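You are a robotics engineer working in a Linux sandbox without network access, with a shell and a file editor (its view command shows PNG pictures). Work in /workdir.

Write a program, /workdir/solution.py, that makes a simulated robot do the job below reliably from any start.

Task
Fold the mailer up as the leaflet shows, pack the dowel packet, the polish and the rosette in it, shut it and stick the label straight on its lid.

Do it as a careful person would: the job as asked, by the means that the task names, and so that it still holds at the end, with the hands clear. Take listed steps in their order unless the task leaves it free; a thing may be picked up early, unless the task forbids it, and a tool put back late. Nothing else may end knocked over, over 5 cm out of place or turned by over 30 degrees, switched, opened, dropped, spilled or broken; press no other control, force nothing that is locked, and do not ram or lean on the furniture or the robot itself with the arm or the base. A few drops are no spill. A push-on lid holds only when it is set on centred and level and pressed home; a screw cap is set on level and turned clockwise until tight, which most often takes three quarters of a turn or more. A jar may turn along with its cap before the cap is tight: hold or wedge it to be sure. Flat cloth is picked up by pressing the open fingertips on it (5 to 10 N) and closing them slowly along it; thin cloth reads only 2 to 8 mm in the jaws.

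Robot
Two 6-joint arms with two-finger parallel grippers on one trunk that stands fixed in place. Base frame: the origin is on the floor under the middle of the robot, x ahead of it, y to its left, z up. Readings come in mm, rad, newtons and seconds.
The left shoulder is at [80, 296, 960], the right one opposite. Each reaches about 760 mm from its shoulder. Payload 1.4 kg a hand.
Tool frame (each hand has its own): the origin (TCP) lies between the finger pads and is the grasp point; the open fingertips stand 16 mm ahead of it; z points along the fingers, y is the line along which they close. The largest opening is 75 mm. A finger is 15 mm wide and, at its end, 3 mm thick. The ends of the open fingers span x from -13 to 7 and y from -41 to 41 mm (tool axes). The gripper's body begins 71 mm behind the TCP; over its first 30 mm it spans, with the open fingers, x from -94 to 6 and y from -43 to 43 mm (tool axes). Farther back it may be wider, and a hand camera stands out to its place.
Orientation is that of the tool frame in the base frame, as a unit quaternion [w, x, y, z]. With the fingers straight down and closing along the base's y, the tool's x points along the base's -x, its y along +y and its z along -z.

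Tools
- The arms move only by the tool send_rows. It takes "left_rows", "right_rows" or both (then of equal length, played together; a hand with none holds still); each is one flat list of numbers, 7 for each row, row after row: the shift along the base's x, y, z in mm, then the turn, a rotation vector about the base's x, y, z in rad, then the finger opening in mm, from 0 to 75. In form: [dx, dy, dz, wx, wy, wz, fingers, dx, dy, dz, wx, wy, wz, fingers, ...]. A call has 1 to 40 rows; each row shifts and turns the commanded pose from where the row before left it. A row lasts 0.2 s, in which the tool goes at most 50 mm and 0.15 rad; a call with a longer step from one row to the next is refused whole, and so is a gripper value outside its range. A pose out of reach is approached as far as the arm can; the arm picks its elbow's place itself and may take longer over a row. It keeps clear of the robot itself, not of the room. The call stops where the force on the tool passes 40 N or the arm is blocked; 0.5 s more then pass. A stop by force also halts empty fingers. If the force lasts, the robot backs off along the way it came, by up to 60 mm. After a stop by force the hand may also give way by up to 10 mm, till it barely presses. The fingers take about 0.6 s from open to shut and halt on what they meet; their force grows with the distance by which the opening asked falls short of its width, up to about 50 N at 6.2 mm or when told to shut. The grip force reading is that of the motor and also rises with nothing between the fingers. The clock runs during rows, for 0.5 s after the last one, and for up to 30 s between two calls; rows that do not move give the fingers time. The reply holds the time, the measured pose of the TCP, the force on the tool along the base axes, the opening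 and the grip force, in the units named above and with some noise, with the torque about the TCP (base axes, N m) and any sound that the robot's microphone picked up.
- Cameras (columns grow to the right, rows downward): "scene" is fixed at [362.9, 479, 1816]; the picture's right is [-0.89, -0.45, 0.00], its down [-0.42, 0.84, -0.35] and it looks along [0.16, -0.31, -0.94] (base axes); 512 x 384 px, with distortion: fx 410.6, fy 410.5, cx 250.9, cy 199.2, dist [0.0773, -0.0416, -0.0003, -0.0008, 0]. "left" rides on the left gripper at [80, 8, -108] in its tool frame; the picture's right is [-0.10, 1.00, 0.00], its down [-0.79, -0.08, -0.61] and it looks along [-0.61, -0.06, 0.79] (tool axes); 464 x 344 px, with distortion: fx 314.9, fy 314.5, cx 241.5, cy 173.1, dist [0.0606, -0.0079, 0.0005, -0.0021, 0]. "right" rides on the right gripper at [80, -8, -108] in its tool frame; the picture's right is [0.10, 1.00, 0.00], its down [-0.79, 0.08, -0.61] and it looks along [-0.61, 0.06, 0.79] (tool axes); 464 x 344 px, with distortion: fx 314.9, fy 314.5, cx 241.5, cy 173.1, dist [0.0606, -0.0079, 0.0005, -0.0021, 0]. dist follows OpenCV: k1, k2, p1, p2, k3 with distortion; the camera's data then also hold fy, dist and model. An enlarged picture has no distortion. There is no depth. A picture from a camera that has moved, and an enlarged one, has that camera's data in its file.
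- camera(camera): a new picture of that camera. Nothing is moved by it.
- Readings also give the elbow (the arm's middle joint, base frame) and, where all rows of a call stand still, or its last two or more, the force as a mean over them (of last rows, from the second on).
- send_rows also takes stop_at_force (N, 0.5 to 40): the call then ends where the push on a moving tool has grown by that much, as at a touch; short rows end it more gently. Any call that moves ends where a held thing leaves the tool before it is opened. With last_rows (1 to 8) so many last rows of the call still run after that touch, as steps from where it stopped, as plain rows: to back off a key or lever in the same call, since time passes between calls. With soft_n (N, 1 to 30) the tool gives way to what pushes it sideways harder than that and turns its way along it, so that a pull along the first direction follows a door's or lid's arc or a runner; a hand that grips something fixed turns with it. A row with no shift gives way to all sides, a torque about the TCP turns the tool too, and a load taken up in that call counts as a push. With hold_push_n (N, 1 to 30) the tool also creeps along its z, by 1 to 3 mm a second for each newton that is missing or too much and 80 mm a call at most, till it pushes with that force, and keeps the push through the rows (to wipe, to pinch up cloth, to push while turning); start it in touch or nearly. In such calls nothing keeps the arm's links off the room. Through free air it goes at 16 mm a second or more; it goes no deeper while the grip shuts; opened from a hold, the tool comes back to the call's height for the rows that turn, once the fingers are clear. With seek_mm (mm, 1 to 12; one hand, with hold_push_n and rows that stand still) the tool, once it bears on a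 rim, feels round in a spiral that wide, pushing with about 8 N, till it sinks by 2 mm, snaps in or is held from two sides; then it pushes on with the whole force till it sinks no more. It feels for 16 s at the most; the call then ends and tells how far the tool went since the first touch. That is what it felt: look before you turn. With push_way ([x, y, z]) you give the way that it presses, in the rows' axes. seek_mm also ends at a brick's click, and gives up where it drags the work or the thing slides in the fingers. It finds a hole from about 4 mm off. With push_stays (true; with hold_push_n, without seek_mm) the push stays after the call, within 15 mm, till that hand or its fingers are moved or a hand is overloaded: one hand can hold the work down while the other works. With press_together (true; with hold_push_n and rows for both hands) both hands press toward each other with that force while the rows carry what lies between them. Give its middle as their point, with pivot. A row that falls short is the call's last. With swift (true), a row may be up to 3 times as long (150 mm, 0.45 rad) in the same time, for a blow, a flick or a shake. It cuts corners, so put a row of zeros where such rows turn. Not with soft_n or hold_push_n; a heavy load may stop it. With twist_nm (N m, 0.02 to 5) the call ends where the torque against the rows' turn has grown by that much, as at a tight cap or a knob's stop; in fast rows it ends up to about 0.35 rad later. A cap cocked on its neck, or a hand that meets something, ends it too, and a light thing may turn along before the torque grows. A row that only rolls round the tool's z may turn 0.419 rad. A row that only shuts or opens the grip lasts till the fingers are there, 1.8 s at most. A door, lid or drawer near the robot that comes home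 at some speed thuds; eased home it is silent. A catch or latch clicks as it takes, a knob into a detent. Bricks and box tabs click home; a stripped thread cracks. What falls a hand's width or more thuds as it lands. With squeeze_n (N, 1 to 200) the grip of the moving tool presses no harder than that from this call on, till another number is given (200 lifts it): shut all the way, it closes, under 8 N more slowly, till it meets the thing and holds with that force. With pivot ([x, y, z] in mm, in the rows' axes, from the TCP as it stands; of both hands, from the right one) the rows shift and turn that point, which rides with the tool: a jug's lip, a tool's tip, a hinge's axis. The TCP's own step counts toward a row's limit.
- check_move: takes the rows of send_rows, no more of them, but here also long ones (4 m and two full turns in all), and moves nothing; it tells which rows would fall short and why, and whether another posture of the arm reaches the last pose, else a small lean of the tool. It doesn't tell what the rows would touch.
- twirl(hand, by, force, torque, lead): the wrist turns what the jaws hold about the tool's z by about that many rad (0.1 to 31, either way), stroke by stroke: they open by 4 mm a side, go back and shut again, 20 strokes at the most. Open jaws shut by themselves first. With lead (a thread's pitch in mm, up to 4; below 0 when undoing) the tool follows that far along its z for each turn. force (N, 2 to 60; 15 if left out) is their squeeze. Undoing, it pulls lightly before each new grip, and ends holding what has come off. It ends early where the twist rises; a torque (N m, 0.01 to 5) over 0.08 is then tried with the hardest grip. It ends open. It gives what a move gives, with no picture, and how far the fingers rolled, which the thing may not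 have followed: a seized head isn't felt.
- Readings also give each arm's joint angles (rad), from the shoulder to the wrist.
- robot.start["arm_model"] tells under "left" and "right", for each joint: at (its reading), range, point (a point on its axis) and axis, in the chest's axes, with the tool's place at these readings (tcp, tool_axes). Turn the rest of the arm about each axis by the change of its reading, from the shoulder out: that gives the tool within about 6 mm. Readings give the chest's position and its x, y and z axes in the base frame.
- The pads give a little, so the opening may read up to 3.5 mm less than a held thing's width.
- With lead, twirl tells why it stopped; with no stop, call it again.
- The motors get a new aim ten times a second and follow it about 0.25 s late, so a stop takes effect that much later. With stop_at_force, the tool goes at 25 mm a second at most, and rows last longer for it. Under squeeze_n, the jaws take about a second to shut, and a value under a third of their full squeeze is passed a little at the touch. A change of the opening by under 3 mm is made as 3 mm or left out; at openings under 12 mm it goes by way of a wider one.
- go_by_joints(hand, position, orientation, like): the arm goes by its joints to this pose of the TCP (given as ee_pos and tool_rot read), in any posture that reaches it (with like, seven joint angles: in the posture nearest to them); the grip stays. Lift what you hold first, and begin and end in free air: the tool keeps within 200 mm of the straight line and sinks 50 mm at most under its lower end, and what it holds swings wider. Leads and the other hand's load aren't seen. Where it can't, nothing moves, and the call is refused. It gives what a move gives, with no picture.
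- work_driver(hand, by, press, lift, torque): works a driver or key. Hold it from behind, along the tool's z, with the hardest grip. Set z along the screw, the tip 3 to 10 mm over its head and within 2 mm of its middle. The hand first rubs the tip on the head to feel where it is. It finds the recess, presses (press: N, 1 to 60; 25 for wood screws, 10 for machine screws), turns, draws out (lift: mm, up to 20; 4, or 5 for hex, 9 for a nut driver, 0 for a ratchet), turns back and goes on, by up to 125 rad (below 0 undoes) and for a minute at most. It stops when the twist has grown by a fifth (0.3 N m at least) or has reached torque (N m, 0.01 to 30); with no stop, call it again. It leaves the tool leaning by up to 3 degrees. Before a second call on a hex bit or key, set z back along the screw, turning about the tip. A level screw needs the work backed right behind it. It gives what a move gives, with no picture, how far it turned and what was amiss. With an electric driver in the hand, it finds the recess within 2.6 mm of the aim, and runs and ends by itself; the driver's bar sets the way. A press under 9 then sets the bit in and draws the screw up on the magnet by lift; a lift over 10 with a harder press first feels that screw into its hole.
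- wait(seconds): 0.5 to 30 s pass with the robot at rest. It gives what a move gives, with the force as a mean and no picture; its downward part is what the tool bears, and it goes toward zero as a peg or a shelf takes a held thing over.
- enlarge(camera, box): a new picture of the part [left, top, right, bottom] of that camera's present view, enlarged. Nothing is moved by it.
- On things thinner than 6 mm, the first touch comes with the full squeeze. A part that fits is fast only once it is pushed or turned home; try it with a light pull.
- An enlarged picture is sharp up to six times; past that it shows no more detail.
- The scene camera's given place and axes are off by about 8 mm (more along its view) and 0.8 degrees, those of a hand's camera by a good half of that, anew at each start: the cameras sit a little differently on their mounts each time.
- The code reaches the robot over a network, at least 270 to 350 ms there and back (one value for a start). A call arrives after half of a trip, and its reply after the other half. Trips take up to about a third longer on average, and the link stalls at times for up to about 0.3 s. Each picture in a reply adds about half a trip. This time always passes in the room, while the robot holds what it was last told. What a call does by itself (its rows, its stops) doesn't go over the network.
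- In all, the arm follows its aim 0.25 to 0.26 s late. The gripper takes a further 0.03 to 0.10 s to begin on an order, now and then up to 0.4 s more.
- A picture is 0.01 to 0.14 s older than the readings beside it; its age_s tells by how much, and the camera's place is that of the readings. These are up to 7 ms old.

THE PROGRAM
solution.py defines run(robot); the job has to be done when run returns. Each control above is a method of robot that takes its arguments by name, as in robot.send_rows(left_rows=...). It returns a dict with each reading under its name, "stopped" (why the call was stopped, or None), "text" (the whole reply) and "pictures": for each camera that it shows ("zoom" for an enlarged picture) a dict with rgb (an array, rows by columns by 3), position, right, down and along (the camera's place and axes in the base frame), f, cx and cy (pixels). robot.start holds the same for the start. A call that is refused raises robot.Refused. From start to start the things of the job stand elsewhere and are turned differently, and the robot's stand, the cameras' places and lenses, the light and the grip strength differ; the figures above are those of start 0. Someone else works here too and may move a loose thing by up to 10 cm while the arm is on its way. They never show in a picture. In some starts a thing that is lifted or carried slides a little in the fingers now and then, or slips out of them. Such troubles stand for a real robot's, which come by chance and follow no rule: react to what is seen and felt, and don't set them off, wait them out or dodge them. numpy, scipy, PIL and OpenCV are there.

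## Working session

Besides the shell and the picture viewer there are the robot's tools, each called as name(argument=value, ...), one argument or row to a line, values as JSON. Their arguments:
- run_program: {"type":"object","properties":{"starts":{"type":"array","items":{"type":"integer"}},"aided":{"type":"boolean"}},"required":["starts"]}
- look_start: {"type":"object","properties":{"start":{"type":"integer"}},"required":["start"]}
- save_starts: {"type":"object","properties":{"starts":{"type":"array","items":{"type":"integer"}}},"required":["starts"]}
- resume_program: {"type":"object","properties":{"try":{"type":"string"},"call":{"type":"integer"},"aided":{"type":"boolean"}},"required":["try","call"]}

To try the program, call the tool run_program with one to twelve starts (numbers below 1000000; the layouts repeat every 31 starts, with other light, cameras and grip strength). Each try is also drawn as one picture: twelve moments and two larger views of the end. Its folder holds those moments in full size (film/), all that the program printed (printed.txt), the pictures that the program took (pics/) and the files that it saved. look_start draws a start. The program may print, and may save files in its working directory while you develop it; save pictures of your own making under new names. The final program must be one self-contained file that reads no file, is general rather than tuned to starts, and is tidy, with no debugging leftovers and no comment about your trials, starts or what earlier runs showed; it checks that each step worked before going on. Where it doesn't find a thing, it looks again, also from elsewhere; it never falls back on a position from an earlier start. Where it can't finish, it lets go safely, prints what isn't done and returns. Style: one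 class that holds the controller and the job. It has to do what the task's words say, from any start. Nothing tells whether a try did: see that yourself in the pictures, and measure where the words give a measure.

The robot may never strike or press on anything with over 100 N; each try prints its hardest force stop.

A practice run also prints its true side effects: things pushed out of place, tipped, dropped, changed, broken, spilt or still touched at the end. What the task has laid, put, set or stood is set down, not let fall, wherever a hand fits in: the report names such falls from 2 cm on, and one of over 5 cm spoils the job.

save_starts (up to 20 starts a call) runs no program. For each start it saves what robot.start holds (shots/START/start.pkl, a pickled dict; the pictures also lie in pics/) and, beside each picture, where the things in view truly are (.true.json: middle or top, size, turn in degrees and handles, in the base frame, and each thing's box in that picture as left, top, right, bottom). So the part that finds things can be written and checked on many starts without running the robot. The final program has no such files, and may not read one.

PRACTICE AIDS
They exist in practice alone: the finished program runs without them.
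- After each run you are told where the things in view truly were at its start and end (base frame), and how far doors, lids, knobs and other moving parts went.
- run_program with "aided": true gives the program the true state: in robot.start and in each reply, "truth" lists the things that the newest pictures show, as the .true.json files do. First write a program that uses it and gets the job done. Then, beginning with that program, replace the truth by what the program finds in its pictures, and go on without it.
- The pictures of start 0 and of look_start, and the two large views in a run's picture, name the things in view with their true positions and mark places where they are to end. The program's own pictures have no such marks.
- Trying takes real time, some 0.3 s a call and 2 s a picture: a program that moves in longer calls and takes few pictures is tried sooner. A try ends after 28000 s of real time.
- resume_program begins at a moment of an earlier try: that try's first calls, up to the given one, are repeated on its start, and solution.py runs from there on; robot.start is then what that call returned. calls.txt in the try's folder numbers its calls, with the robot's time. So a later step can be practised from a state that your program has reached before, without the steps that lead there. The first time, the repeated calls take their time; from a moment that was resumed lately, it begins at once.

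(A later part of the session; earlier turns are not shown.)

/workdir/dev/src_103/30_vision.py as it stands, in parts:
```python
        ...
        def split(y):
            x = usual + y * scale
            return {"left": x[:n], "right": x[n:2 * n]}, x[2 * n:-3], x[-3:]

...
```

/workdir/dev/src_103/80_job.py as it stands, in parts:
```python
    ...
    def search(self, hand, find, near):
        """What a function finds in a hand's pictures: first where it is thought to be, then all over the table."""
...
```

```bash
cd /workdir/dev; sed -n 1,478p src/10_head.py | grep -n "^def \|^[A-Z_]* = " | head -120; sed -n '/^def pusher/,/^def [a-z]*(/p;/^def touching/,/^def [a-z]*(/p;/^def spring/,/^def [a-z]*(/p;/^def bowed/,/^def [a-z]*(/p;/^def sole/,/^def [a-z]*(/p' src/10_head.py; grep -n -A4 "^ROWS" src/10_head.py
```

```text
21:TABLE = 740.0
22:CARD = 3.0
24:MIDDLE = np.array([450.0, 150.0, TABLE])
27:STAND = (182.0, 150.0, 110.0)
29:PLATE = np.array([(x, y, 845, 32) for x in (138, 100, 55, 10) for y in range(-400, 401, 25)], float)
30:SIDES = {"left": -1, "right": 1}
31:OTHER = {"left": "right", "right": "left"}
32:JOINTS = [0, 1, 3, 4, 5, 6]
33:TIP = np.array([-1.0, 0.0, 16.0])
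34:DOWN = np.diag([-1.0, 1.0, -1.0])
35:FRICTION = np.radians([0.36, 1.45, 0.95, 0.85, 0.9, 0.78])
37:DOUBT = np.r_[[3.0] * 3, [0.008] * 3, 0.25 * FRICTION]
38:DRIFT = np.r_[[0.25] * 3, [0.0004] * 3, 0.015 * FRICTION]
39:DEADBAND = np.radians([0.05, 0.05, 0.07, 0.1, 0.1, 0.3])
40:PLAY = np.radians([0.2, 0.08, 0.05, 0.06, 0.1, 0.09])
41:STIFFNESS = np.array([80e3, 80e3, 80e3, 11e3, 11e3, 11e3])
43:MOST_LAG = 134.0
45:ARM_ERRORS = np.r_[0.015, 0.03, 0.03, 0.04, 0.04, 0.05, [10.0] * 3, 0.006, 0.012, 0.005, [4.5] * 3, [0.007] * 3,
47:ARM_USUAL = np.r_[np.zeros(10), -0.022, np.zeros(10), -5, 0, -2, -3]
50:HAND = np.array([(x, s * y, z, s, r) for x, y, z, r in
58:FINGER = np.array([(x, y, -back) for back in np.arange(0, 56, 1.5)
61:ARM = [(2, 1.0, 64, 44), (2, 0.5, 14, 44), (1, 1.0, 0, 46), (1, 0.8, 0, 42), (1, 0.6, 0, 46), (1, 0.4, 0, 52),
63:RADII = np.r_[HAND[:, 4], [ball[3] for ball in ARM]]
64:UPPER_ARM = len(RADII) - 2
66:TOUCH = np.r_[[60] * 6, [16] * 16, np.zeros(len(RADII) - 22)]
69:HALF_BLANK = {
90:ROWS = {"front wall": ("front wall", 52.2, 39, 39), "back wall": ("tuck", 200.1, 154, 80), "base": ("tuck", 303.3, 276, 276),
92:LID_FLAPS = ("tuck", "left wing", "right wing")
93:SLOT = (83.6, 88.0, 10.7)
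96:CLAMP = 26.0
97:BALANCE = np.array([0.0, 52.0, 0.0])
100:THINGS = {"dowel packet": (56, 36, 20), "polish": (45, 0, 18), "rosette": (42, 0, 18)}
102:SPOTS = {"dowel packet": ((-65, 44), (-1, 1)), "polish": ((65, 45), (1, 1)), "rosette": ((7, -34), (0, -1))}
103:LABEL = (60.0, 80.0)
105:LABEL_SPOT = np.array([25.0, 2.0, 56.0])
106:OVERHANG = 66.0
107:FEEDER = (120.0, 118.0, 75.0)
110:CELL = 4.0
111:GRID = np.stack(np.meshgrid(np.arange(120, 1000, CELL), np.arange(-680, 760, CELL), [TABLE], indexing="ij"), -1)[:, :, 0]
114:def vec(*a):
118:def unit(v):
122:def exp(v):
126:def log(R):
134:def turn(axis, degrees):
138:def cos(degrees):
142:def sin(degrees):
146:def heading(v):
150:def wrap(degrees, period=360):
154:def cross(a, b):
159:def dot(a, b):
163:def tool_axes(along, across):
170:def pusher(push, tilt, lean, flip):
176:def grip_pose(foot, heading, lean):
182:def leaning(rng, most, count):
188:def levers(tcp, R, points, axes):
193:def line(a, b, step):
199:def camera_axes(pic):
204:def pixel(d, pic):
215:def project(points, pic):
219:def rays(uv, pic):
227:def sample(image, uv, outside=0.0):
231:def on_plane(uv, pic, z):
237:def blobs(mask):
243:def filled(shape, polygon):
247:def hull(points):
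251:def block(middle, size, yaw=0.0):
262:def disc(radius):
266:def blank_panels():
302:def over(name, points):
310:PANELS = blank_panels()
311:NAMES = list(PANELS)
314:OWNER = np.repeat(np.arange(len(NAMES)), [len(PANELS[name]["rim"]) for name in NAMES])
315:CUT = ~np.any([over(name, RIM + 0.7 * OUTWARD) for name in NAMES], 0)
317:SOURCE = np.repeat(np.arange(len(NAMES)), [len(PANELS[name]["points"]) for name in NAMES])
319:RIDES = {name: np.array([name in PANELS[other]["chain"] for other in NAMES]) for name in NAMES}
322:def panel_frames(angles):
332:def card_points(angles):
336:def placed(angles, name, point):
342:def touching(angles, name, point, R, lead):
352:def sole(R, opening=0.0):
357:def finger_gap(card, tips, Rs, openings):
363:def gaps_between(balls, path):
369:def limited(v, most):
373:def span(rest):
378:def spring(name, rest, angle):
383:def sprung(angle):
388:def bowed(angles, names, point, push):
395:def needed_press(holds, openings, tips, forces):
410:def side_wall(side, outer, bend):
416:def bend_of(angles, side):
420:def row_and_ears(side):
424:def locked(angles, side):
429:def above_table(angles):
435:def pushed_back(angles):
440:def stop(tip, R, opening=0.0, folds=None, force=0 * Z):
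445:def shifted(way, shift):
449:def fold(name, lay_out, action, *outcomes):
454:def cast(origin, directions, frames):
465:def distance(places, place):
471:def box_frame(place):
def pusher(push, tilt, lean, flip):
    """Axes of a hand that closes along a level way; its tips tilt ahead along that way and lean to its left."""
    tilted = turn(cross(Z, push), -tilt)
    return tool_axes(tilted @ turn(push, lean) @ -Z, flip * tilted @ push)


def grip_pose(foot, heading, lean):
    """Where the fingertips are, and the hand's axes, when it grips a thing that stands at a place."""
    R = turn(Z, heading) @ pusher(X, 0, lean, -1)
    return foot + 13 * Z + 6 * R[:, 2], R


def leaning(rng, most, count):
def touching(angles, name, point, R, lead):
    """Where a pad's tip is when its finger touches a panel's face near a point on it, and the way that it pushes.

    The finger is the one on the side of the tool's y given by lead; with lead 0 the fingers are shut."""
    (axes, shift), face = panel_frames(angles)[name], -1 if point[2] else 1
    finger = np.concatenate([FINGER * [1, side, 1] for side in ([lead] if lead else [1, -1])]) @ R.T @ axes
    depth = (face * finger[over(name, finger + point), 2]).max(initial=0)
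    return axes @ (point - face * depth * Z) + shift, face * axes[:, 2]


def sole(R, opening=0.0):
def sole(R, opening=0.0):
    """How far the fingers' lowest corner lies below the middle of their tips, for one or many sets of axes."""
    return -(np.concatenate([FINGER * [1, s, 1] + s * opening / 2 * Y for s in (1, -1)]) @ R[..., 2, :].T).min(0)


def finger_gap(card, tips, Rs, openings):
    """How near the fingers come to a tree of the card's points, up to 7 mm, in one or many poses."""
    local = np.concatenate([FINGER * [1, s, 1] + np.multiply.outer(openings, [s * Y / 2]) for s in (1, -1)], -2)
    return card.query(tips[..., None, :] + local @ Rs.swapaxes(-1, -2), distance_upper_bound=7)[0].min(-1, initial=7)


def gaps_between(balls, path):
    """How near each ball of an arm, in one or many postures, comes to those of another arm along its path."""
    distances = [(cdist(other, balls.reshape(-1, 3)) - RADII[:, None]).min(0) for other in path]
    return np.min(distances, 0).reshape(balls.shape[:-1]) - RADII


def limited(v, most):
def spring(name, rest, angle):
    """The moment with which a crease resists at an angle."""
    return PANELS[name]["moment"] * np.clip((angle - rest) / span(rest), 0.02, 1)


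def sprung(angle):
def bowed(angles, names, point, push):
    """The angles of the creases between a push on a point and the crease that it works on."""
    panels = {name: PANELS[name] for name in names}
    return {name: angles[name] + span(angles[name]) * min(push * (point - p["hinge"]) @ p["out"] / p["moment"], 1)
            for name, p in panels.items()}


def needed_press(holds, openings, tips, forces):
    """How hard each of some points must be held down, for the mailer neither to slide nor to tip under these pushes.

    The nearer a point is to a corner of its panel, the more easily the mailer turns round it."""
    radius = 0.8 * ((93.2, 51.6) - np.abs(holds[:, :2])).max(1) + openings / 4 + 3
    twist = np.abs(cross(tips - holds[:, None], forces)[..., 2]) / np.maximum(radius, 1)[:, None]
    press = (forces[:, 2] + (np.linalg.norm(forces[:, :2], axis=1) + twist) / 0.55).max(1)
    for way, edge in ((X, 93.2), (-X, 93.2), (Y, 51.6), (-Y, 51.6)):
        tipping = (forces[:, 2] * (edge - tips @ way) + forces @ way * tips[:, 2]).max()
        lever = edge - holds @ way
        hinged = tipping + forces[:, 2].max() * 60 * (lever < -53) - 65
        press = np.maximum(press, np.where(lever > 0, (tipping - 50) / np.maximum(lever, 1), hinged))
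    return press


def side_wall(side, outer, bend):
    """A side wall's three angles, from the first and the sum of the other two."""
    top = np.interp(bend, (0, 75, 180), (0, 72, 86))
    return {f"{side} outer wall": outer, f"{side} wall top": top, f"{side} inner wall": bend - top}


def bend_of(angles, side):
    return angles[f"{side} wall top"] + angles[f"{side} inner wall"]


def row_and_ears(side):
    return [f"{side} {part}" for part in ("outer wall", "back ear", "front ear")]


def locked(angles, side):
90:ROWS = {"front wall": ("front wall", 52.2, 39, 39), "back wall": ("tuck", 200.1, 154, 80), "base": ("tuck", 303.3, 276, 276),
91-        "left outer wall": ("left inner wall", 108.8, 96, 84), "right outer wall": ("right inner wall", 108.8, 96, 84)}
92-LID_FLAPS = ("tuck", "left wing", "right wing")
93-SLOT = (83.6, 88.0, 10.7)
94-# A crease gives way at this moment for each mm of its length, and keeps a share of the angle beyond its give.
```

```bash
cd /workdir/dev; sed -n '474,546p' /workdir/runs/103_start61*/log.txt | cut -c1-210 | grep -v "refine\|^\[[0-9]*\] match" | head -60; echo; grep -n -A16 "fold crease" /workdir/runs/103_start76*/log.txt | grep "plan" | cut -c1-200 | head -30
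```

```text
[719] fold crease the right outer wall 10.2
[719] plan right (2.5, 0, 45, -25, 1) 10.2 [-42.3, -8.3, 6.6] [0.1, 0.5, -0.9] [-1.0, 0.1, 0.0] 36.0 15.0
[724] hold l tipM [-42.0, -16.4, 2.2] err [0.4, -8.2, -4.5] rerr 1.8 F [0.6, -0.0, 17.6] g 35.5
[728] [0, 0, 6] plan [-0.  0.  0.] extra [0. 0. 0.] r tipM [203.6, -0.8, 2.7] err [12.9, -0.8, -2.0] rerr 1.3 F [18.4, -5.9, 16.4] g 0.0
[729] [0, 0, 6] plan [-0.  0.  0.] extra [-2.3  0.8 -1.7] r tipM [203.3, -1.2, 2.9] err [12.5, -1.2, -1.8] rerr 1.4 F [16.6, -7.1, 13.0] g 0.0
[730] [2, 3, 14] plan [-0.1  0.   0.3] extra [-2.3  0.8 -1.7] r tipM [203.5, -0.5, 4.2] err [13.9, -0.5, -11.5] rerr 2.8 F [7.6, -1.6, 2.8] g 0.0
[731] [2, 3, 14] plan [-0.1  0.   0.3] extra [-2.7  0.5 -1.1] r tipM [203.6, -0.4, 3.9] err [13.9, -0.4, -11.8] rerr 3.0 F [9.3, -1.1, 0.1] g 0.0
[734] MARK done t 2524.1
[738] seen [420.7, 221.2, -95.1] fw=82 bw=80 l=10 lfe=92 rfe=90 lbe=87 rbe=89 low=18 row=7 lwt=76 rwt=2 liw=32 riw=1 | true rfe=87 riw=0 row=7 rwt=0 rbe=87 bw=77 rw=1 l=12 t=-6 (([424.0, 225.0, 743.0], -95.0), 
[738] MARK crease the right outer wall t 2541.3
[738] fold crease the right outer wall 10.3
[738] plan right (2.5, 0, 45, -25, 1) 10.3 [-32.4, -15.2, 6.2] [0.1, 0.4, -0.9] [-1.0, 0.3, -0.0] 36.0 15.0
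[743] hold l tipM [-34.2, -21.9, 3.0] err [-1.7, -6.7, -3.2] rerr 1.4 F [0.2, -0.1, 20.0] g 35.5
[747] [1, 2, 7] plan [-0.  0.  0.] extra [0. 0. 0.] r tipM [201.7, -0.6, 1.8] err [10.6, -0.6, -2.8] rerr 1.0 F [14.3, -5.8, 13.4] g 0.0
[748] [3, 5, 14] plan [-0.1  0.   0.3] extra [-2.4  0.7 -1.6] r tipM [201.5, -0.2, 3.6] err [12.2, -0.2, -14.7] rerr 3.0 F [4.4, 0.1, -1.1] g 0.0
[749] [3, 5, 14] plan [-0.1  0.   0.3] extra [-2.8 -0.   0.1] r tipM [201.1, 0.2, 5.0] err [11.8, 0.2, -13.3] rerr 3.0 F [7.8, -1.4, -0.4] g 0.0
[752] MARK done t 2599.8
[756] seen [420.8, 221.6, -95.0] fw=82 bw=81 l=9 lfe=92 rfe=90 lbe=87 rbe=90 low=18 row=7 lwt=77 liw=33 riw=-1 | true rfe=87 riw=0 row=8 rwt=0 rbe=87 bw=77 rw=1 l=12 t=-6 (([424.0, 225.0, 743.0], -95.0), ([420.
[756] MARK crease the right outer wall t 2617.7
[756] fold crease the right outer wall 11.6
[756] plan right (3.5, -12, 45, -25, 1) 11.6 [-27.8, -10.7, 6.6] [0.2, 0.5, -0.9] [-0.9, 0.3, 0.0] 36.0 15.0
[762] hold l tipM [-29.4, -18.6, 3.0] err [-1.5, -8.0, -3.6] rerr 1.5 F [-0.0, 0.4, 16.6] g 35.5
[766] [-1, 0, 7] plan [-0.  0.  0.] extra [0. 0. 0.] r tipM [202.3, -12.9, 2.1] err [11.6, -0.9, -2.5] rerr 1.6 F [16.9, -5.9, 16.4] g 0.0
[767] [1, 3, 15] plan [-0.1  0.   0.3] extra [-2.4  0.8 -1.7] r tipM [202.2, -12.5, 3.6] err [12.9, -0.5, -13.0] rerr 3.2 F [4.8, -0.7, 0.7] g 0.0
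[768] [1, 3, 15] plan [-0.1  0.   0.3] extra [-2.9  0.3 -0.7] r tipM [202.4, -12.0, 3.6] err [13.0, -0.0, -13.1] rerr 3.3 F [8.2, -0.5, 0.7] g 0.0
[771] MARK done t 2679.1
[775] seen [421.0, 222.1, -94.9] fw=82 bw=82 l=7 lfe=92 rfe=90 lbe=87 rbe=90 low=17 row=8 lwt=77 liw=34 riw=-3 | true rfe=87 fw=81 riw=0 row=8 rwt=0 rbe=87 bw=77 rw=1 l=12 t=-6 (([424.0, 226.0, 743.0], -95.0), 
[775] MARK crease the right outer wall t 2696.3
[775] fold crease the right outer wall 10.5
[775] plan right (2.5, 0, 45, -25, 1) 10.5 [-32.4, -15.2, 6.2] [0.1, 0.4, -0.9] [-1.0, 0.3, -0.0] 36.0 15.0
[780] hold l tipM [-34.1, -22.8, 2.2] err [-1.6, -7.7, -4.1] rerr 1.6 F [1.2, 0.4, 18.4] g 35.5
[784] [-2, 0, 8] plan [-0.  0.  0.] extra [0. 0. 0.] r tipM [202.6, -1.3, 2.2] err [12.3, -1.3, -2.4] rerr 1.4 F [16.5, -5.1, 14.0] g 0.0
[785] [-2, 0, 8] plan [-0.  0.  0.] extra [-2.3  0.8 -1.7] r tipM [202.0, -1.4, 2.7] err [11.7, -1.4, -1.9] rerr 1.3 F [14.3, -5.6, 9.6] g 0.0
[786] [0, 3, 16] plan [-0.1  0.   0.3] extra [-2.3  0.8 -1.7] r tipM [202.2, -0.8, 3.5] err [12.8, -0.8, -12.3] rerr 3.0 F [6.5, -1.0, 1.2] g 0.0
[787] [0, 3, 16] plan [-0.1  0.   0.3] extra [-2.8  0.5 -0.9] r tipM [202.1, -0.5, 3.3] err [12.7, -0.5, -12.5] rerr 3.1 F [7.9, 0.3, 0.6] g 0.0
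[790] MARK done t 2759.8
[794] seen [421.3, 223.1, -94.8] fw=80 bw=81 l=8 lfe=91 rfe=90 lbe=87 rbe=90 low=17 row=9 lwt=77 liw=35 riw=-1 | true rfe=87 fw=80 riw=0 row=9 rwt=0 rbe=87 bw=77 rw=1 l=12 t=-6 (([424.0, 227.0, 743.0], -94.0), 
[794] MARK crease the right outer wall t 2776.6
[794] fold crease the right outer wall 13.3
[794] plan right (3.5, 0, 45, -35, 1) 13.3 [-32.4, -15.2, 6.2] [0.1, 0.4, -0.9] [-1.0, 0.3, -0.0] 36.0 15.0
[799] hold l tipM [-33.6, -21.6, 2.6] err [-1.2, -6.5, -3.7] rerr 1.4 F [-0.2, -0.4, 16.5] g 35.5
[803] [0, 0, 9] plan [-0.  0.  0.] extra [0. 0. 0.] r tipM [201.3, -0.9, 3.1] err [10.2, -0.9, -2.3] rerr 1.0 F [12.4, -5.9, 10.6] g 0.0
[804] [2, 3, 17] plan [-0.1  0.   0.3] extra [-2.2  1.1 -1.7] r tipM [201.4, -0.6, 4.4] err [12.1, -0.6, -13.7] rerr 2.9 F [5.0, -1.4, -0.4] g 0.0
[805] [2, 3, 17] plan [-0.1  0.   0.3] extra [-2.9  0.5 -0.5] r tipM [201.4, -0.2, 4.7] err [12.1, -0.2, -13.4] rerr 2.9 F [8.1, -0.8, 1.1] g 0.0
[808] MARK done t 2835.4
[812] seen [421.4, 223.7, -94.6] fw=81 bw=81 l=8 lfe=91 rfe=90 lbe=87 rbe=90 low=21 row=9 lwt=72 rwt=3 liw=4 | true rfe=87 fw=80 row=10 rwt=0 rbe=87 bw=77 rw=1 l=12 (([425.0, 227.0, 743.0], -94.0), ([421.0, 228
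[812] MARK crease the right outer wall t 2852.3
[812] fold crease the right outer wall 11.0
[812] Traceback (most recent call last):
  File "/workdir/dev/wrap.py", line 88, in go_on
    s.persist(step);s.mark('STEP '+name)
    ~~~~~~~~~^^^^^^
  File "/workdir/dev/job.py", line 2811, in persist

361-[547] plan left (5.5, 0, 35, 35, -1) 3.7 [30.4, 12.7, 7.7] [-0.4, 0.5, -0.7] [-0.8, -0.6, 0.0] 36.0 13.4
365-[557] [0, 0, 4] plan [0. 0. 0.] extra [0. 0. 0.] l tipM [-197.7, -2.4, 4.1] err [-5.4, -2.4, -1.6] rerr 0.9 F [-4.3, -0.5, 0.7] g 0.0
366-[558] [3, 3, 12] plan [0.1 0.  0.4] extra [0.6 0.4 0. ] l tipM [-196.5, -2.0, 5.0] err [-4.1, -2.0, -0.7] rerr 0.7 F [-1.8, -0.8, -1.2] g 0.0
367-[559] [5, 6, 23] plan [0.4 0.  0.6] extra [ 1.1  0.8 -0. ] l tipM [-182.1, -0.7, 34.6] err [2.9, -0.7, -0.8] rerr 0.8 F [-3.9, 1.4, -1.5] g 0.0
368-[560] [5, 6, 35] plan [0.6 0.  0.5] extra [0.8 0.8 0.2] l tipM [-169.8, 1.8, 54.8] err [3.9, 1.8, -1.0] rerr 0.6 F [-2.2, 0.7, -1.4] g 0.0
369-[561] [5, 6, 47] plan [0.7 0.  0.4] extra [0.3 0.3 0.6] l tipM [-157.3, 0.7, 74.4] err [0.4, 0.7, 1.1] rerr 0.9 F [-3.9, 0.5, -1.1] g 0.0
370-[562] [5, 6, 60] plan [0.7 0.  0.2] extra [0.2 0.3 0.4] l tipM [-137.0, 1.4, 87.3] err [1.4, 1.4, 0.7] rerr 0.7 F [-3.0, 0.9, 0.5] g 0.0
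371-[563] [5, 6, 74] plan [0.8 0.  0.1] extra [0.  0.  0.4] l tipM [-116.0, 1.3, 95.7] err [0.7, 1.3, 0.8] rerr 0.8 F [-3.3, 1.1, 0.6] g 0.0
372-[564] [5, 6, 88] plan [ 0.8  0.  -0.1] extra [-0.1 -0.1  0.3] l tipM [-94.7, 0.8, 96.6] err [-0.4, 0.8, 2.2] rerr 0.7 F [-2.9, 0.5, -0.1] g 0.0
373-[565] [92, 20, 6] plan [ 1.3  0.  -0.7] extra [-0.1  0.1 -0.3] l tipM [-75.2, -1.5, 92.3] err [2.4, -1.5, -1.1] rerr 0.7 F [-1.3, -0.3, 1.6] g 0.0
374-[566] [92, 38, 8] plan [ 1.3  0.  -1.5] extra [-0.3  0.1 -0.2] l tipM [-64.1, -3.2, 85.9] err [-0.0, -3.2, -2.1] rerr 0.7 F [-2.8, 1.4, 0.2] g 0.0
375-[567] [92, 56, 10] plan [ 0.7  0.  -1.9] extra [-0.2  0.5  0. ] l tipM [-57.1, -2.7, 75.9] err [-0.9, -2.7, -0.1] rerr 0.5 F [-1.3, -1.3, 3.9] g 0.0
376-[568] [92, 72, 10] plan [ 0.2  0.  -2. ] extra [ 0.   1.1 -0.4] l tipM [-54.5, -2.9, 65.4] err [3.1, -2.9, 0.4] rerr 0.8 F [-0.7, -1.3, 3.3] g 0.0
416-[623] plan right (7.5, -24, 35, -35, 1) 1.5 [-38.6, 9.9, 6.9] [0.1, 0.6, -0.8] [-1.0, 0.1, -0.0] 36.0 15.0
421-[635] [0, 0, 4] plan [-0.  0.  0.] extra [0. 0. 0.] r tipM [202.4, -25.7, 3.1] err [11.7, -1.7, -2.6] rerr 1.6 F [6.2, -5.2, 6.0] g 0.0
422-[636] [0, 0, 4] plan [-0.  0.  0.] extra [-2.2  1.4 -1.5] r tipM [202.2, -25.3, 3.1] err [11.5, -1.3, -2.5] rerr 1.6 F [9.2, -6.4, 6.7] g 0.0
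423-[637] [3, 3, 12] plan [-0.1  0.   0.4] extra [-2.2  1.4 -1.5] r tipM [202.3, -25.2, 3.3] err [11.0, -1.2, -5.8] rerr 1.6 F [8.4, -6.9, 5.9] g 0.0
424-[638] [3, 3, 12] plan [-0.1  0.   0.4] extra [-2.4  1.3 -1.3] r tipM [202.4, -24.8, 4.4] err [11.0, -0.8, -4.7] rerr 1.6 F [7.5, -4.2, 2.5] g 0.0
425-[639] [5, 6, 23] plan [-0.4  0.   0.6] extra [-2.4  1.3 -1.2] r tipM [191.6, -23.2, 28.7] err [6.5, 0.8, -6.7] rerr 1.1 F [3.9, -2.1, -0.3] g 0.0
426-[640] [5, 6, 35] plan [-0.6  0.   0.5] extra [-2.7  0.7 -0.3] r tipM [167.8, -19.6, 59.7] err [-5.9, 4.4, 3.8] rerr 2.0 F [1.4, 1.1, 0.0] g 0.0
427-[641] [5, 6, 47] plan [-0.7  0.   0.4] extra [-1.4 -0.5  0.5] r tipM [153.0, -24.1, 74.1] err [-4.7, -0.1, 0.8] rerr 1.3 F [2.0, 0.9, -1.9] g 0.0
428-[642] [5, 6, 60] plan [-0.7  0.   0.2] extra [-0.5 -1.   1. ] r tipM [132.1, -25.0, 93.2] err [-6.3, -1.0, 6.6] rerr 1.9 F [2.8, -2.6, -0.5] g 0.0
429-[643] [5, 6, 74] plan [-0.8  0.   0.1] extra [-0.3 -0.4  0.2] r tipM [113.9, -24.8, 96.6] err [-2.8, -0.8, 1.8] rerr 1.0 F [2.4, -2.1, 0.8] g 0.0
430-[644] [5, 6, 88] plan [-0.8  0.  -0.1] extra [-0.1 -0.3  0. ] r tipM [92.7, -24.9, 95.5] err [-1.6, -0.9, 1.2] rerr 0.7 F [3.9, -2.7, 0.1] g 0.0
431-[645] [92, 20, 6] plan [-1.3  0.  -0.7] extra [-0.  -0.1 -0.1] r tipM [75.7, -25.8, 93.0] err [-1.9, -1.8, -0.3] rerr 0.4 F [1.3, -1.0, 0.8] g 0.0
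```

```bash
cd /workdir/dev; sed -n '/def move/,/^    def [a-z_]*(/p' src/20_arm.py; sed -n '56,60p' src/10_head.py; sed -n '373,392p' src/10_head.py
```

```text
    def move(self, hand, *stops, step=15.0, exact=None, rest=0, **options):
        """Go through some stops; tells whether nothing stopped the hand."""
        before, error, plan = self.joints(hand), self.error(hand), self.track(hand, self.trace(hand, stops, step))
        free = self.play(hand, plan + plan[-1:] * (1 if exact else rest), **options)
        return free and (not exact or self.error(hand) < error + 11 and self.settle(hand, before, exact))

    def error(self, hand):
                   (58, 0, -130, 0, 13), (84, 0, -127, 0, 26)], float)
# Points along the four edges of a finger, from the tip of its pad.
FINGER = np.array([(x, y, -back) for back in np.arange(0, 56, 1.5)
                   for x in (7, -7 - 0.75 * back) for y in (0, np.interp(back, (0, 2, 28, 58), (1.5, 3, 7, 19)))])
# Balls along the links: link, part of its length, offset toward the wrist's motor, radius.
def span(rest):
    """How far a crease that rests at an angle bends on before it gives way."""
    return max(rest, 0) * (1 / KEEPS - 1) + GIVE


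def spring(name, rest, angle):
    """The moment with which a crease resists at an angle."""
    return PANELS[name]["moment"] * np.clip((angle - rest) / span(rest), 0.02, 1)


def sprung(angle):
    """The angle to which a crease springs back from this one."""
    return KEEPS * (angle - GIVE)


def bowed(angles, names, point, push):
    """The angles of the creases between a push on a point and the crease that it works on."""
    panels = {name: PANELS[name] for name in names}
    return {name: angles[name] + span(angles[name]) * min(push * (point - p["hinge"]) @ p["out"] / p["moment"], 1)
            for name, p in panels.items()}
```

```bash
cd /workdir/dev; cat > /tmp/f4.py <<'E'
import glob,re,sys
g=lambda s,k:(re.findall(r'\b'+k+r'=(-?\d+)',s) or ['?'])[0]
for d in sorted(glob.glob('/workdir/runs/10[23]_start*')):
    L=open(d+'/log.txt').read().split('\n');pk='';up='';a=b=''
    for i,l in enumerate(L):
        if ' peek ' in l: pk=l
        if '] up ' in l: up=l
        if ' seen ' in l and '| true' in l: a,b=l.split('| true')
        m=re.search(r'MARK lift the (\w)\w+ outer',l)
        if m:
            s=m[1];t=lambda x:'/'.join(g(x,s+k) for k in('ow','wt','iw'))
            print(d[-12:].replace('start',''),s,'pk',t(pk),'seen',t(a),'true',t(b),re.search(r'tipM \[.*?\]',up)[0] if up else '')
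        m=re.search(r'fold crease the (\w)\w+ outer wall -?\d',l)
        if m:
            o=[]
            for k in L[i+1:i+30]:
                if '] plan ' in k: o.append(re.search(r'\(.*?\)',k)[0])
                mm=re.search(r'\] \[(-?\d+), (-?\d+), (-?\d+)\] plan.*tipM \[(.*?), .*?, (.*?)\].*F \[(.*?), .*?, (.*?)\]',k)
                if mm and len(o)<6: o.append(f"{mm[3]}:({abs(float(mm[4])):.0f},{float(mm[5]):.0f})F{abs(float(mm[6])):.0f},{float(mm[7]):.0f}")
                if 'MARK' in k: break
            print('      C',m[1],' '.join(o))
E
python3 /tmp/f4.py | cut -c1-190
```

```text
/102_36 l pk 25/26/13 seen 11/?/? true 6/9/0 tipM [-129.1, -30.4, 72.7]Traceback (most recent call last):
  File "/tmp/f4.py", line 17, in <module>
    if '] plan ' in k: o.append(re.search(r'\(.*?\)',k)[0])
                                ~~~~~~~~~~~~~~~~~~~~~~~^^^
TypeError: 'NoneType' object is not subscriptable
```

```bash
cd /workdir/dev; sed -i "s/if '\] plan ' in k: o.append/if re.search(r'^\\\\[\\\\d+\\\\] plan ',k): o.append/" /tmp/f4.py; python3 /tmp/f4.py | cut -c1-170
```

```text
/102_36 l pk 25/26/13 seen 11/?/? true 6/9/0 tipM [-129.1, -30.4, 72.7]
      C l (6.5, -24, 35, 25, -1) 11:(196,2)F3,-0 18:(192,17)F3,-1 28:(180,41)F2,-1 39:(164,63)F3,-1 50:(152,77)F3,-0
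/102_36 r pk 0/0/? seen 1/?/? true 0/1/-1 tipM [112.6, -30.4, 73.5]
/102_36 r pk 0/1/? seen 1/?/? true 0/1/-1 tipM [112.1, -28.8, 74.6]
/102_36 r pk 18/37/13 seen 12/?/? true 3/15/0 tipM [128.2, -28.3, 72.7]
      C r (5.5, 0, 35, -35, 1) 11:(199,4)F9,11 19:(197,10)F3,-0 28:(176,45)F1,-2 39:(165,64)F2,-2 51:(154,76)F2,-2
/102_51 l pk 13/40/14 seen 9/?/? true 0/16/0 tipM [-131.7, -27.3, 68.1]
      C l (0.5, 0, 45, 5, 1) 9:(194,2)F3,-1 17:(189,17)F1,-2 27:(179,44)F1,-2 38:(167,62)F2,-1 49:(152,78)F1,-0
/102_51 r pk ?/32/14 seen 8/?/? true 2/12/0 tipM [132.7, 29.3, 69.8]
      C r (0.5, 0, 45, -5, -1) 8:(194,1)F2,-2 16:(190,16)F2,-0 26:(179,42)F2,-1 37:(169,62)F1,-1 49:(153,78)F2,-2
/102_54 l pk 13/42/14 seen 10/?/? true 0/18/0 tipM [-128.3, -32.4, 69.9]
      C l (3.5, 0, 45, 35, -1) 10:(193,3)F3,-1 17:(188,18)F2,-2 27:(178,44)F2,-2 38:(170,62)F2,-3 50:(152,79)F4,-2
/102_54 r pk 25/17/14 seen 8/?/? true 6/3/0 tipM [136.0, -29.9, 69.0]
      C r (3.5, -24, 45, -15, 1) 8:(197,2)F8,9 16:(196,9)F3,-1 16:(196,10)F6,-0 26:(170,51)F1,-3 26:(168,52)F0,-2
/102_59 l pk 13/42/14 seen 9/?/? true ?/18/0 tipM [-130.2, -27.1, 68.5]
      C l (0.5, 0, 45, 5, 1) 9:(193,1)F2,2 17:(188,20)F0,-2 27:(180,43)F1,-2 38:(168,62)F1,-2 50:(153,77)F0,-1
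/102_59 r pk 12/42/14 seen 8/?/? true ?/17/0 tipM [130.8, -24.5, 66.8]
      C r (3.5, 0, 45, -35, 1) 10:(195,4)F4,4 18:(189,18)F1,-1 27:(179,45)F1,-2 38:(169,61)F1,-2 50:(150,79)F1,-2
/102_66 l pk 15/41/14 seen 9/?/? true 0/17/0 tipM [-129.0, -27.0, 67.6]
      C l (5.5, -12, 35, 25, 1) 9:(201,4)F7,2 17:(196,16)F4,1 27:(178,41)F2,-1 38:(167,60)F1,-3 49:(155,76)F2,-2
/102_66 r pk 13/43/14 seen 8/?/? true 0/18/0 tipM [129.6, -26.4, 68.1]
      C r (3.5, -12, 45, -25, 1) 10:(195,2)F2,0 17:(186,21)F1,-2 27:(180,42)F0,-2 38:(169,60)F2,-2 50:(152,78)F2,-1
/102_69 l pk 29/14/12 seen 8/?/? true 8/1/0 tipM [-134.8, -31.4, 76.1]
      C l (3.5, -12, 45, 25, -1) 8:(196,2)F3,-1 16:(191,17)F3,-1 26:(177,44)F2,-2 37:(165,63)F2,-1 49:(154,76)F3,-2
/102_69 r pk 19/24/14 seen 7/?/? true 3/7/0 tipM [139.1, 21.0, 67.0]
      C r (4.5, 0, 35, -25, 1) 7:(204,4)F14,18 7:(204,4)F15,15 15:(204,4)F6,1 15:(204,3)F8,2 25:(184,38)F3,-0
/102_71 l pk 21/32/12 seen 10/?/? true 4/12/0 tipM [-131.6, 20.6, 76.6]
      C l (2.5, 0, 45, 25, -1) 10:(192,4)F2,-2 18:(188,19)F1,-1 28:(178,45)F1,-2 38:(168,65)F2,-1 50:(152,77)F2,-1
/102_71 r pk 16/33/12 seen 7/?/? true 1/12/0 tipM [134.1, -31.4, 65.6]
      C r (4.5, 0, 35, -25, 1) 7:(204,3)F6,5 15:(204,3)F6,1 15:(204,3)F7,1 25:(175,43)F2,-1 36:(166,60)F0,-2
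/102_74 l pk 14/38/14 seen 7/?/? true 0/15/0 tipM [-131.4, -33.2, 69.7]
      C l (4.5, -12, 45, 35, -1) 7:(196,3)F4,-0 15:(193,14)F2,-2 25:(179,41)F3,-2 36:(168,61)F2,-2 48:(154,75)F3,-3
/102_74 r pk 23/14/13 seen 5/?/? true 5/0/0 tipM [137.2, 22.3, 67.4]
      C r (1.5, -12, 45, -5, -1) 5:(202,1)F11,11 13:(202,3)F4,-1 13:(202,3)F6,-1 24:(177,45)F2,-2 35:(163,64)F2,-2
/103_53 l pk 22/25/12 seen 9/?/? true 4/8/0 tipM [-135.5, -30.7, 72.1]
      C l (3.5, 0, 45, 35, -1) 12:(194,5)F3,-1 19:(189,22)F1,-2 29:(178,46)F2,-2 39:(165,64)F2,-2 51:(150,78)F3,-1
/103_53 r pk 14/35/14 seen 7/?/? true 0/13/0 tipM [134.6, -29.7, 69.4]
      C r (3.5, -12, 45, -25, 1) 7:(196,3)F3,1 14:(191,13)F3,-0 25:(178,42)F0,-3 36:(170,58)F2,-2 48:(154,75)F2,-2
/103_54 l pk 14/41/14 seen 10/?/? true 0/17/0 tipM [-128.9, -27.2, 70.2]
      C l (5.5, -24, 35, 15, 1) 10:(198,2)F3,2 18:(193,16)F2,0 27:(177,45)F0,-1 38:(168,61)F1,-2 50:(153,78)F2,0
/103_54 r pk 15/39/14 seen 8/?/? true 0/15/0 tipM [130.7, 28.3, 69.6]
      C r (3.5, -24, 45, -15, 1) 6:(194,2)F4,3 14:(190,13)F2,-0 24:(178,41)F0,-3 36:(171,58)F0,-2 48:(155,76)F2,-1
/103_59 l pk 20/29/13 seen 8/?/? true 3/10/0 tipM [-132.0, -32.0, 70.4]
      C l (2.5, -12, 45, 15, -1) 8:(195,3)F3,2 16:(190,16)F3,-2 26:(176,42)F2,-2 37:(168,62)F2,-2 49:(153,78)F3,1
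/103_59 r pk 22/14/13 seen 4/?/? true 5/-1/-1 tipM [140.9, -29.2, 68.3]
      C r (2.5, -12, 45, -15, 1) 4:(203,2)F11,9 4:(203,2)F13,8 12:(203,2)F7,1 12:(203,2)F8,0 23:(183,35)F3,-1
/103_61 l pk 16/39/13 seen 9/?/? true 1/16/0 tipM [-129.0, -33.9, 70.9]
      C l (3.5, 0, 45, 35, -1) 9:(194,5)F3,0 17:(187,16)F1,-2 27:(178,43)F2,-1 38:(168,63)F3,-2 50:(154,76)F3,-1
/103_61 r pk 0/0/? seen ?/?/? true 0/0/0 tipM [122.6, -23.6, 79.4]
/103_61 r pk 1/0/? seen ?/?/? true 1/0/-1 tipM [118.0, -27.2, 76.2]
/103_61 r pk 0/0/0 seen ?/?/? true 0/0/0 tipM [123.3, 21.7, 78.7]
/103_61 r pk 0/0/? seen ?/?/? true 0/0/0 tipM [122.9, -26.9, 78.2]
/103_61 r pk 24/14/13 seen 6/?/? true 6/0/0 tipM [139.2, -29.5, 68.1]
      C r (2.5, 0, 45, -25, 1) 6:(204,3)F18,16 6:(203,3)F17,13 14:(204,4)F8,3 14:(204,4)F9,0
      C r (2.5, 0, 45, -25, 1) 7:(202,2)F14,13 14:(202,4)F4,-1 14:(201,5)F8,-0
      C r (3.5, -12, 45, -25, 1) 7:(202,2)F17,16 15:(202,4)F5,1 15:(202,4)F8,1
      C r (2.5, 0, 45, -25, 1) 8:(203,2)F16,14 8:(202,3)F14,10 16:(202,4)F6,1 16:(202,3)F8,1
      C r (3.5, 0, 45, -35, 1) 9:(201,3)F12,11 17:(201,4)F5,-0 17:(201,5)F8,1
      C r 
/103_63 l pk 24/26/13 seen 10/?/? true 6/9/? tipM [-130.4, -30.2, 76.1]
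/103_63 r pk 20/30/13 seen 10/?/? true 3/11/0 tipM [131.3, 24.6, 69.8]
      C l (3.5, 0, 45, 35, -1) 11:(192,3)F3,-1 18:(187,20)F2,-1 28:(178,46)F2,-2 39:(167,63)F3,-1 50:(151,79)F3,-2
      C r (5.5, 0, 35, -35, 1) 9:(202,4)F13,16 17:(202,4)F4,2 17:(201,4)F6,0 27:(172,50)F1,-2 27:(168,51)F1,-1
/103_75 l pk 17/35/14 seen 8/?/? true 2/13/0 tipM [-131.6, -32.2, 71.2]
      C l (3.5, 0, 45, 35, -1) 8:(194,4)F2,-1 16:(189,17)F3,-2 26:(180,40)F2,-1 37:(168,60)F2,-3 49:(154,78)F3,-1
/103_75 r pk 24/13/12 seen 6/?/? true 6/0/0 tipM [139.5, -28.1, 69.0]
      C r (8.5, -24, 35, -45, 1) 6:(205,4)F12,14 6:(205,4)F14,14 14:(205,4)F6,3 14:(205,4)F8,4
      C r (8.5, -24, 35, -45, 1) 6:(206,3)F12,15 6:(206,4)F14,14 14:(206,4)F8,6 14:(206,4)F11,6 24:(204,20)F6,-2
      C r (7.5, -12, 35, -45, 1) 8:(205,3)F13,14 8:(205,4)F14,13 16:(205,4)F14,14 16:(205,4)F11,9 26:(201,25)F5,-0
      C r (7.5, -24, 35, -35, 1) 8:(202,4)F14,15 16:(202,5)F3,-0 16:(202,4)F6,0 26:(195,31)F8,0 26:(195,32)F7,0
/103_76 l pk 12/45/13 seen 4/?/? true 0/20/0 tipM [-127.4, -29.7, 67.3]
      C l (5.5, 0, 35, 35, -1) 4:(198,4)F4,1 12:(196,5)F2,-1 23:(182,35)F4,-2 35:(170,55)F2,-1 47:(157,74)F4,-1
/103_76 r pk 14/30/14 seen 4/?/? true 0/11/0 tipM [138.1, -31.6, 69.7]
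      C r (7.5, -24, 35, -35, 1) 4:(202,3)F6,6 4:(202,3)F9,7 12:(202,3)F8,6 12:(202,4)F8,2 23:(192,29)F4,-0
/103_77 l pk 15/43/13 seen 10/?/? true 1/19/0 tipM [-127.3, -35.2, 67.9]
      C l (3.5, 0, 45, 35, -1) 11:(193,4)F3,-0 18:(188,20)F2,-1 28:(177,43)F2,-1 39:(169,64)F5,-1 50:(153,80)F3,0
/103_77 r pk 19/34/13 seen 9/?/? true 3/13/0 tipM [129.3, 25.4, 70.6]
      C r (3.5, 0, 45, -35, 1) 10:(195,5)F3,4 17:(191,16)F1,-2 27:(179,43)F1,-2 38:(169,58)F2,-2 50:(151,78)F2,-2
/103_80 l pk 18/33/14 seen 8/?/? true 2/12/0 tipM [-131.0, -32.8, 72.4]
      C l (3.5, -12, 45, 25, -1) 8:(195,4)F4,-1 16:(189,18)F2,-0 26:(178,42)F3,-2 37:(169,60)F2,-1 49:(153,78)F3,-2
/103_80 r pk 18/34/13 seen 10/?/? true 3/13/0 tipM [130.6, -31.1, 70.6]
      C r (3.5, 0, 45, -35, 1) 10:(194,4)F2,1 18:(187,21)F1,-2 28:(180,44)F1,-2 38:(169,61)F1,-2 50:(152,78)F2,-0
```

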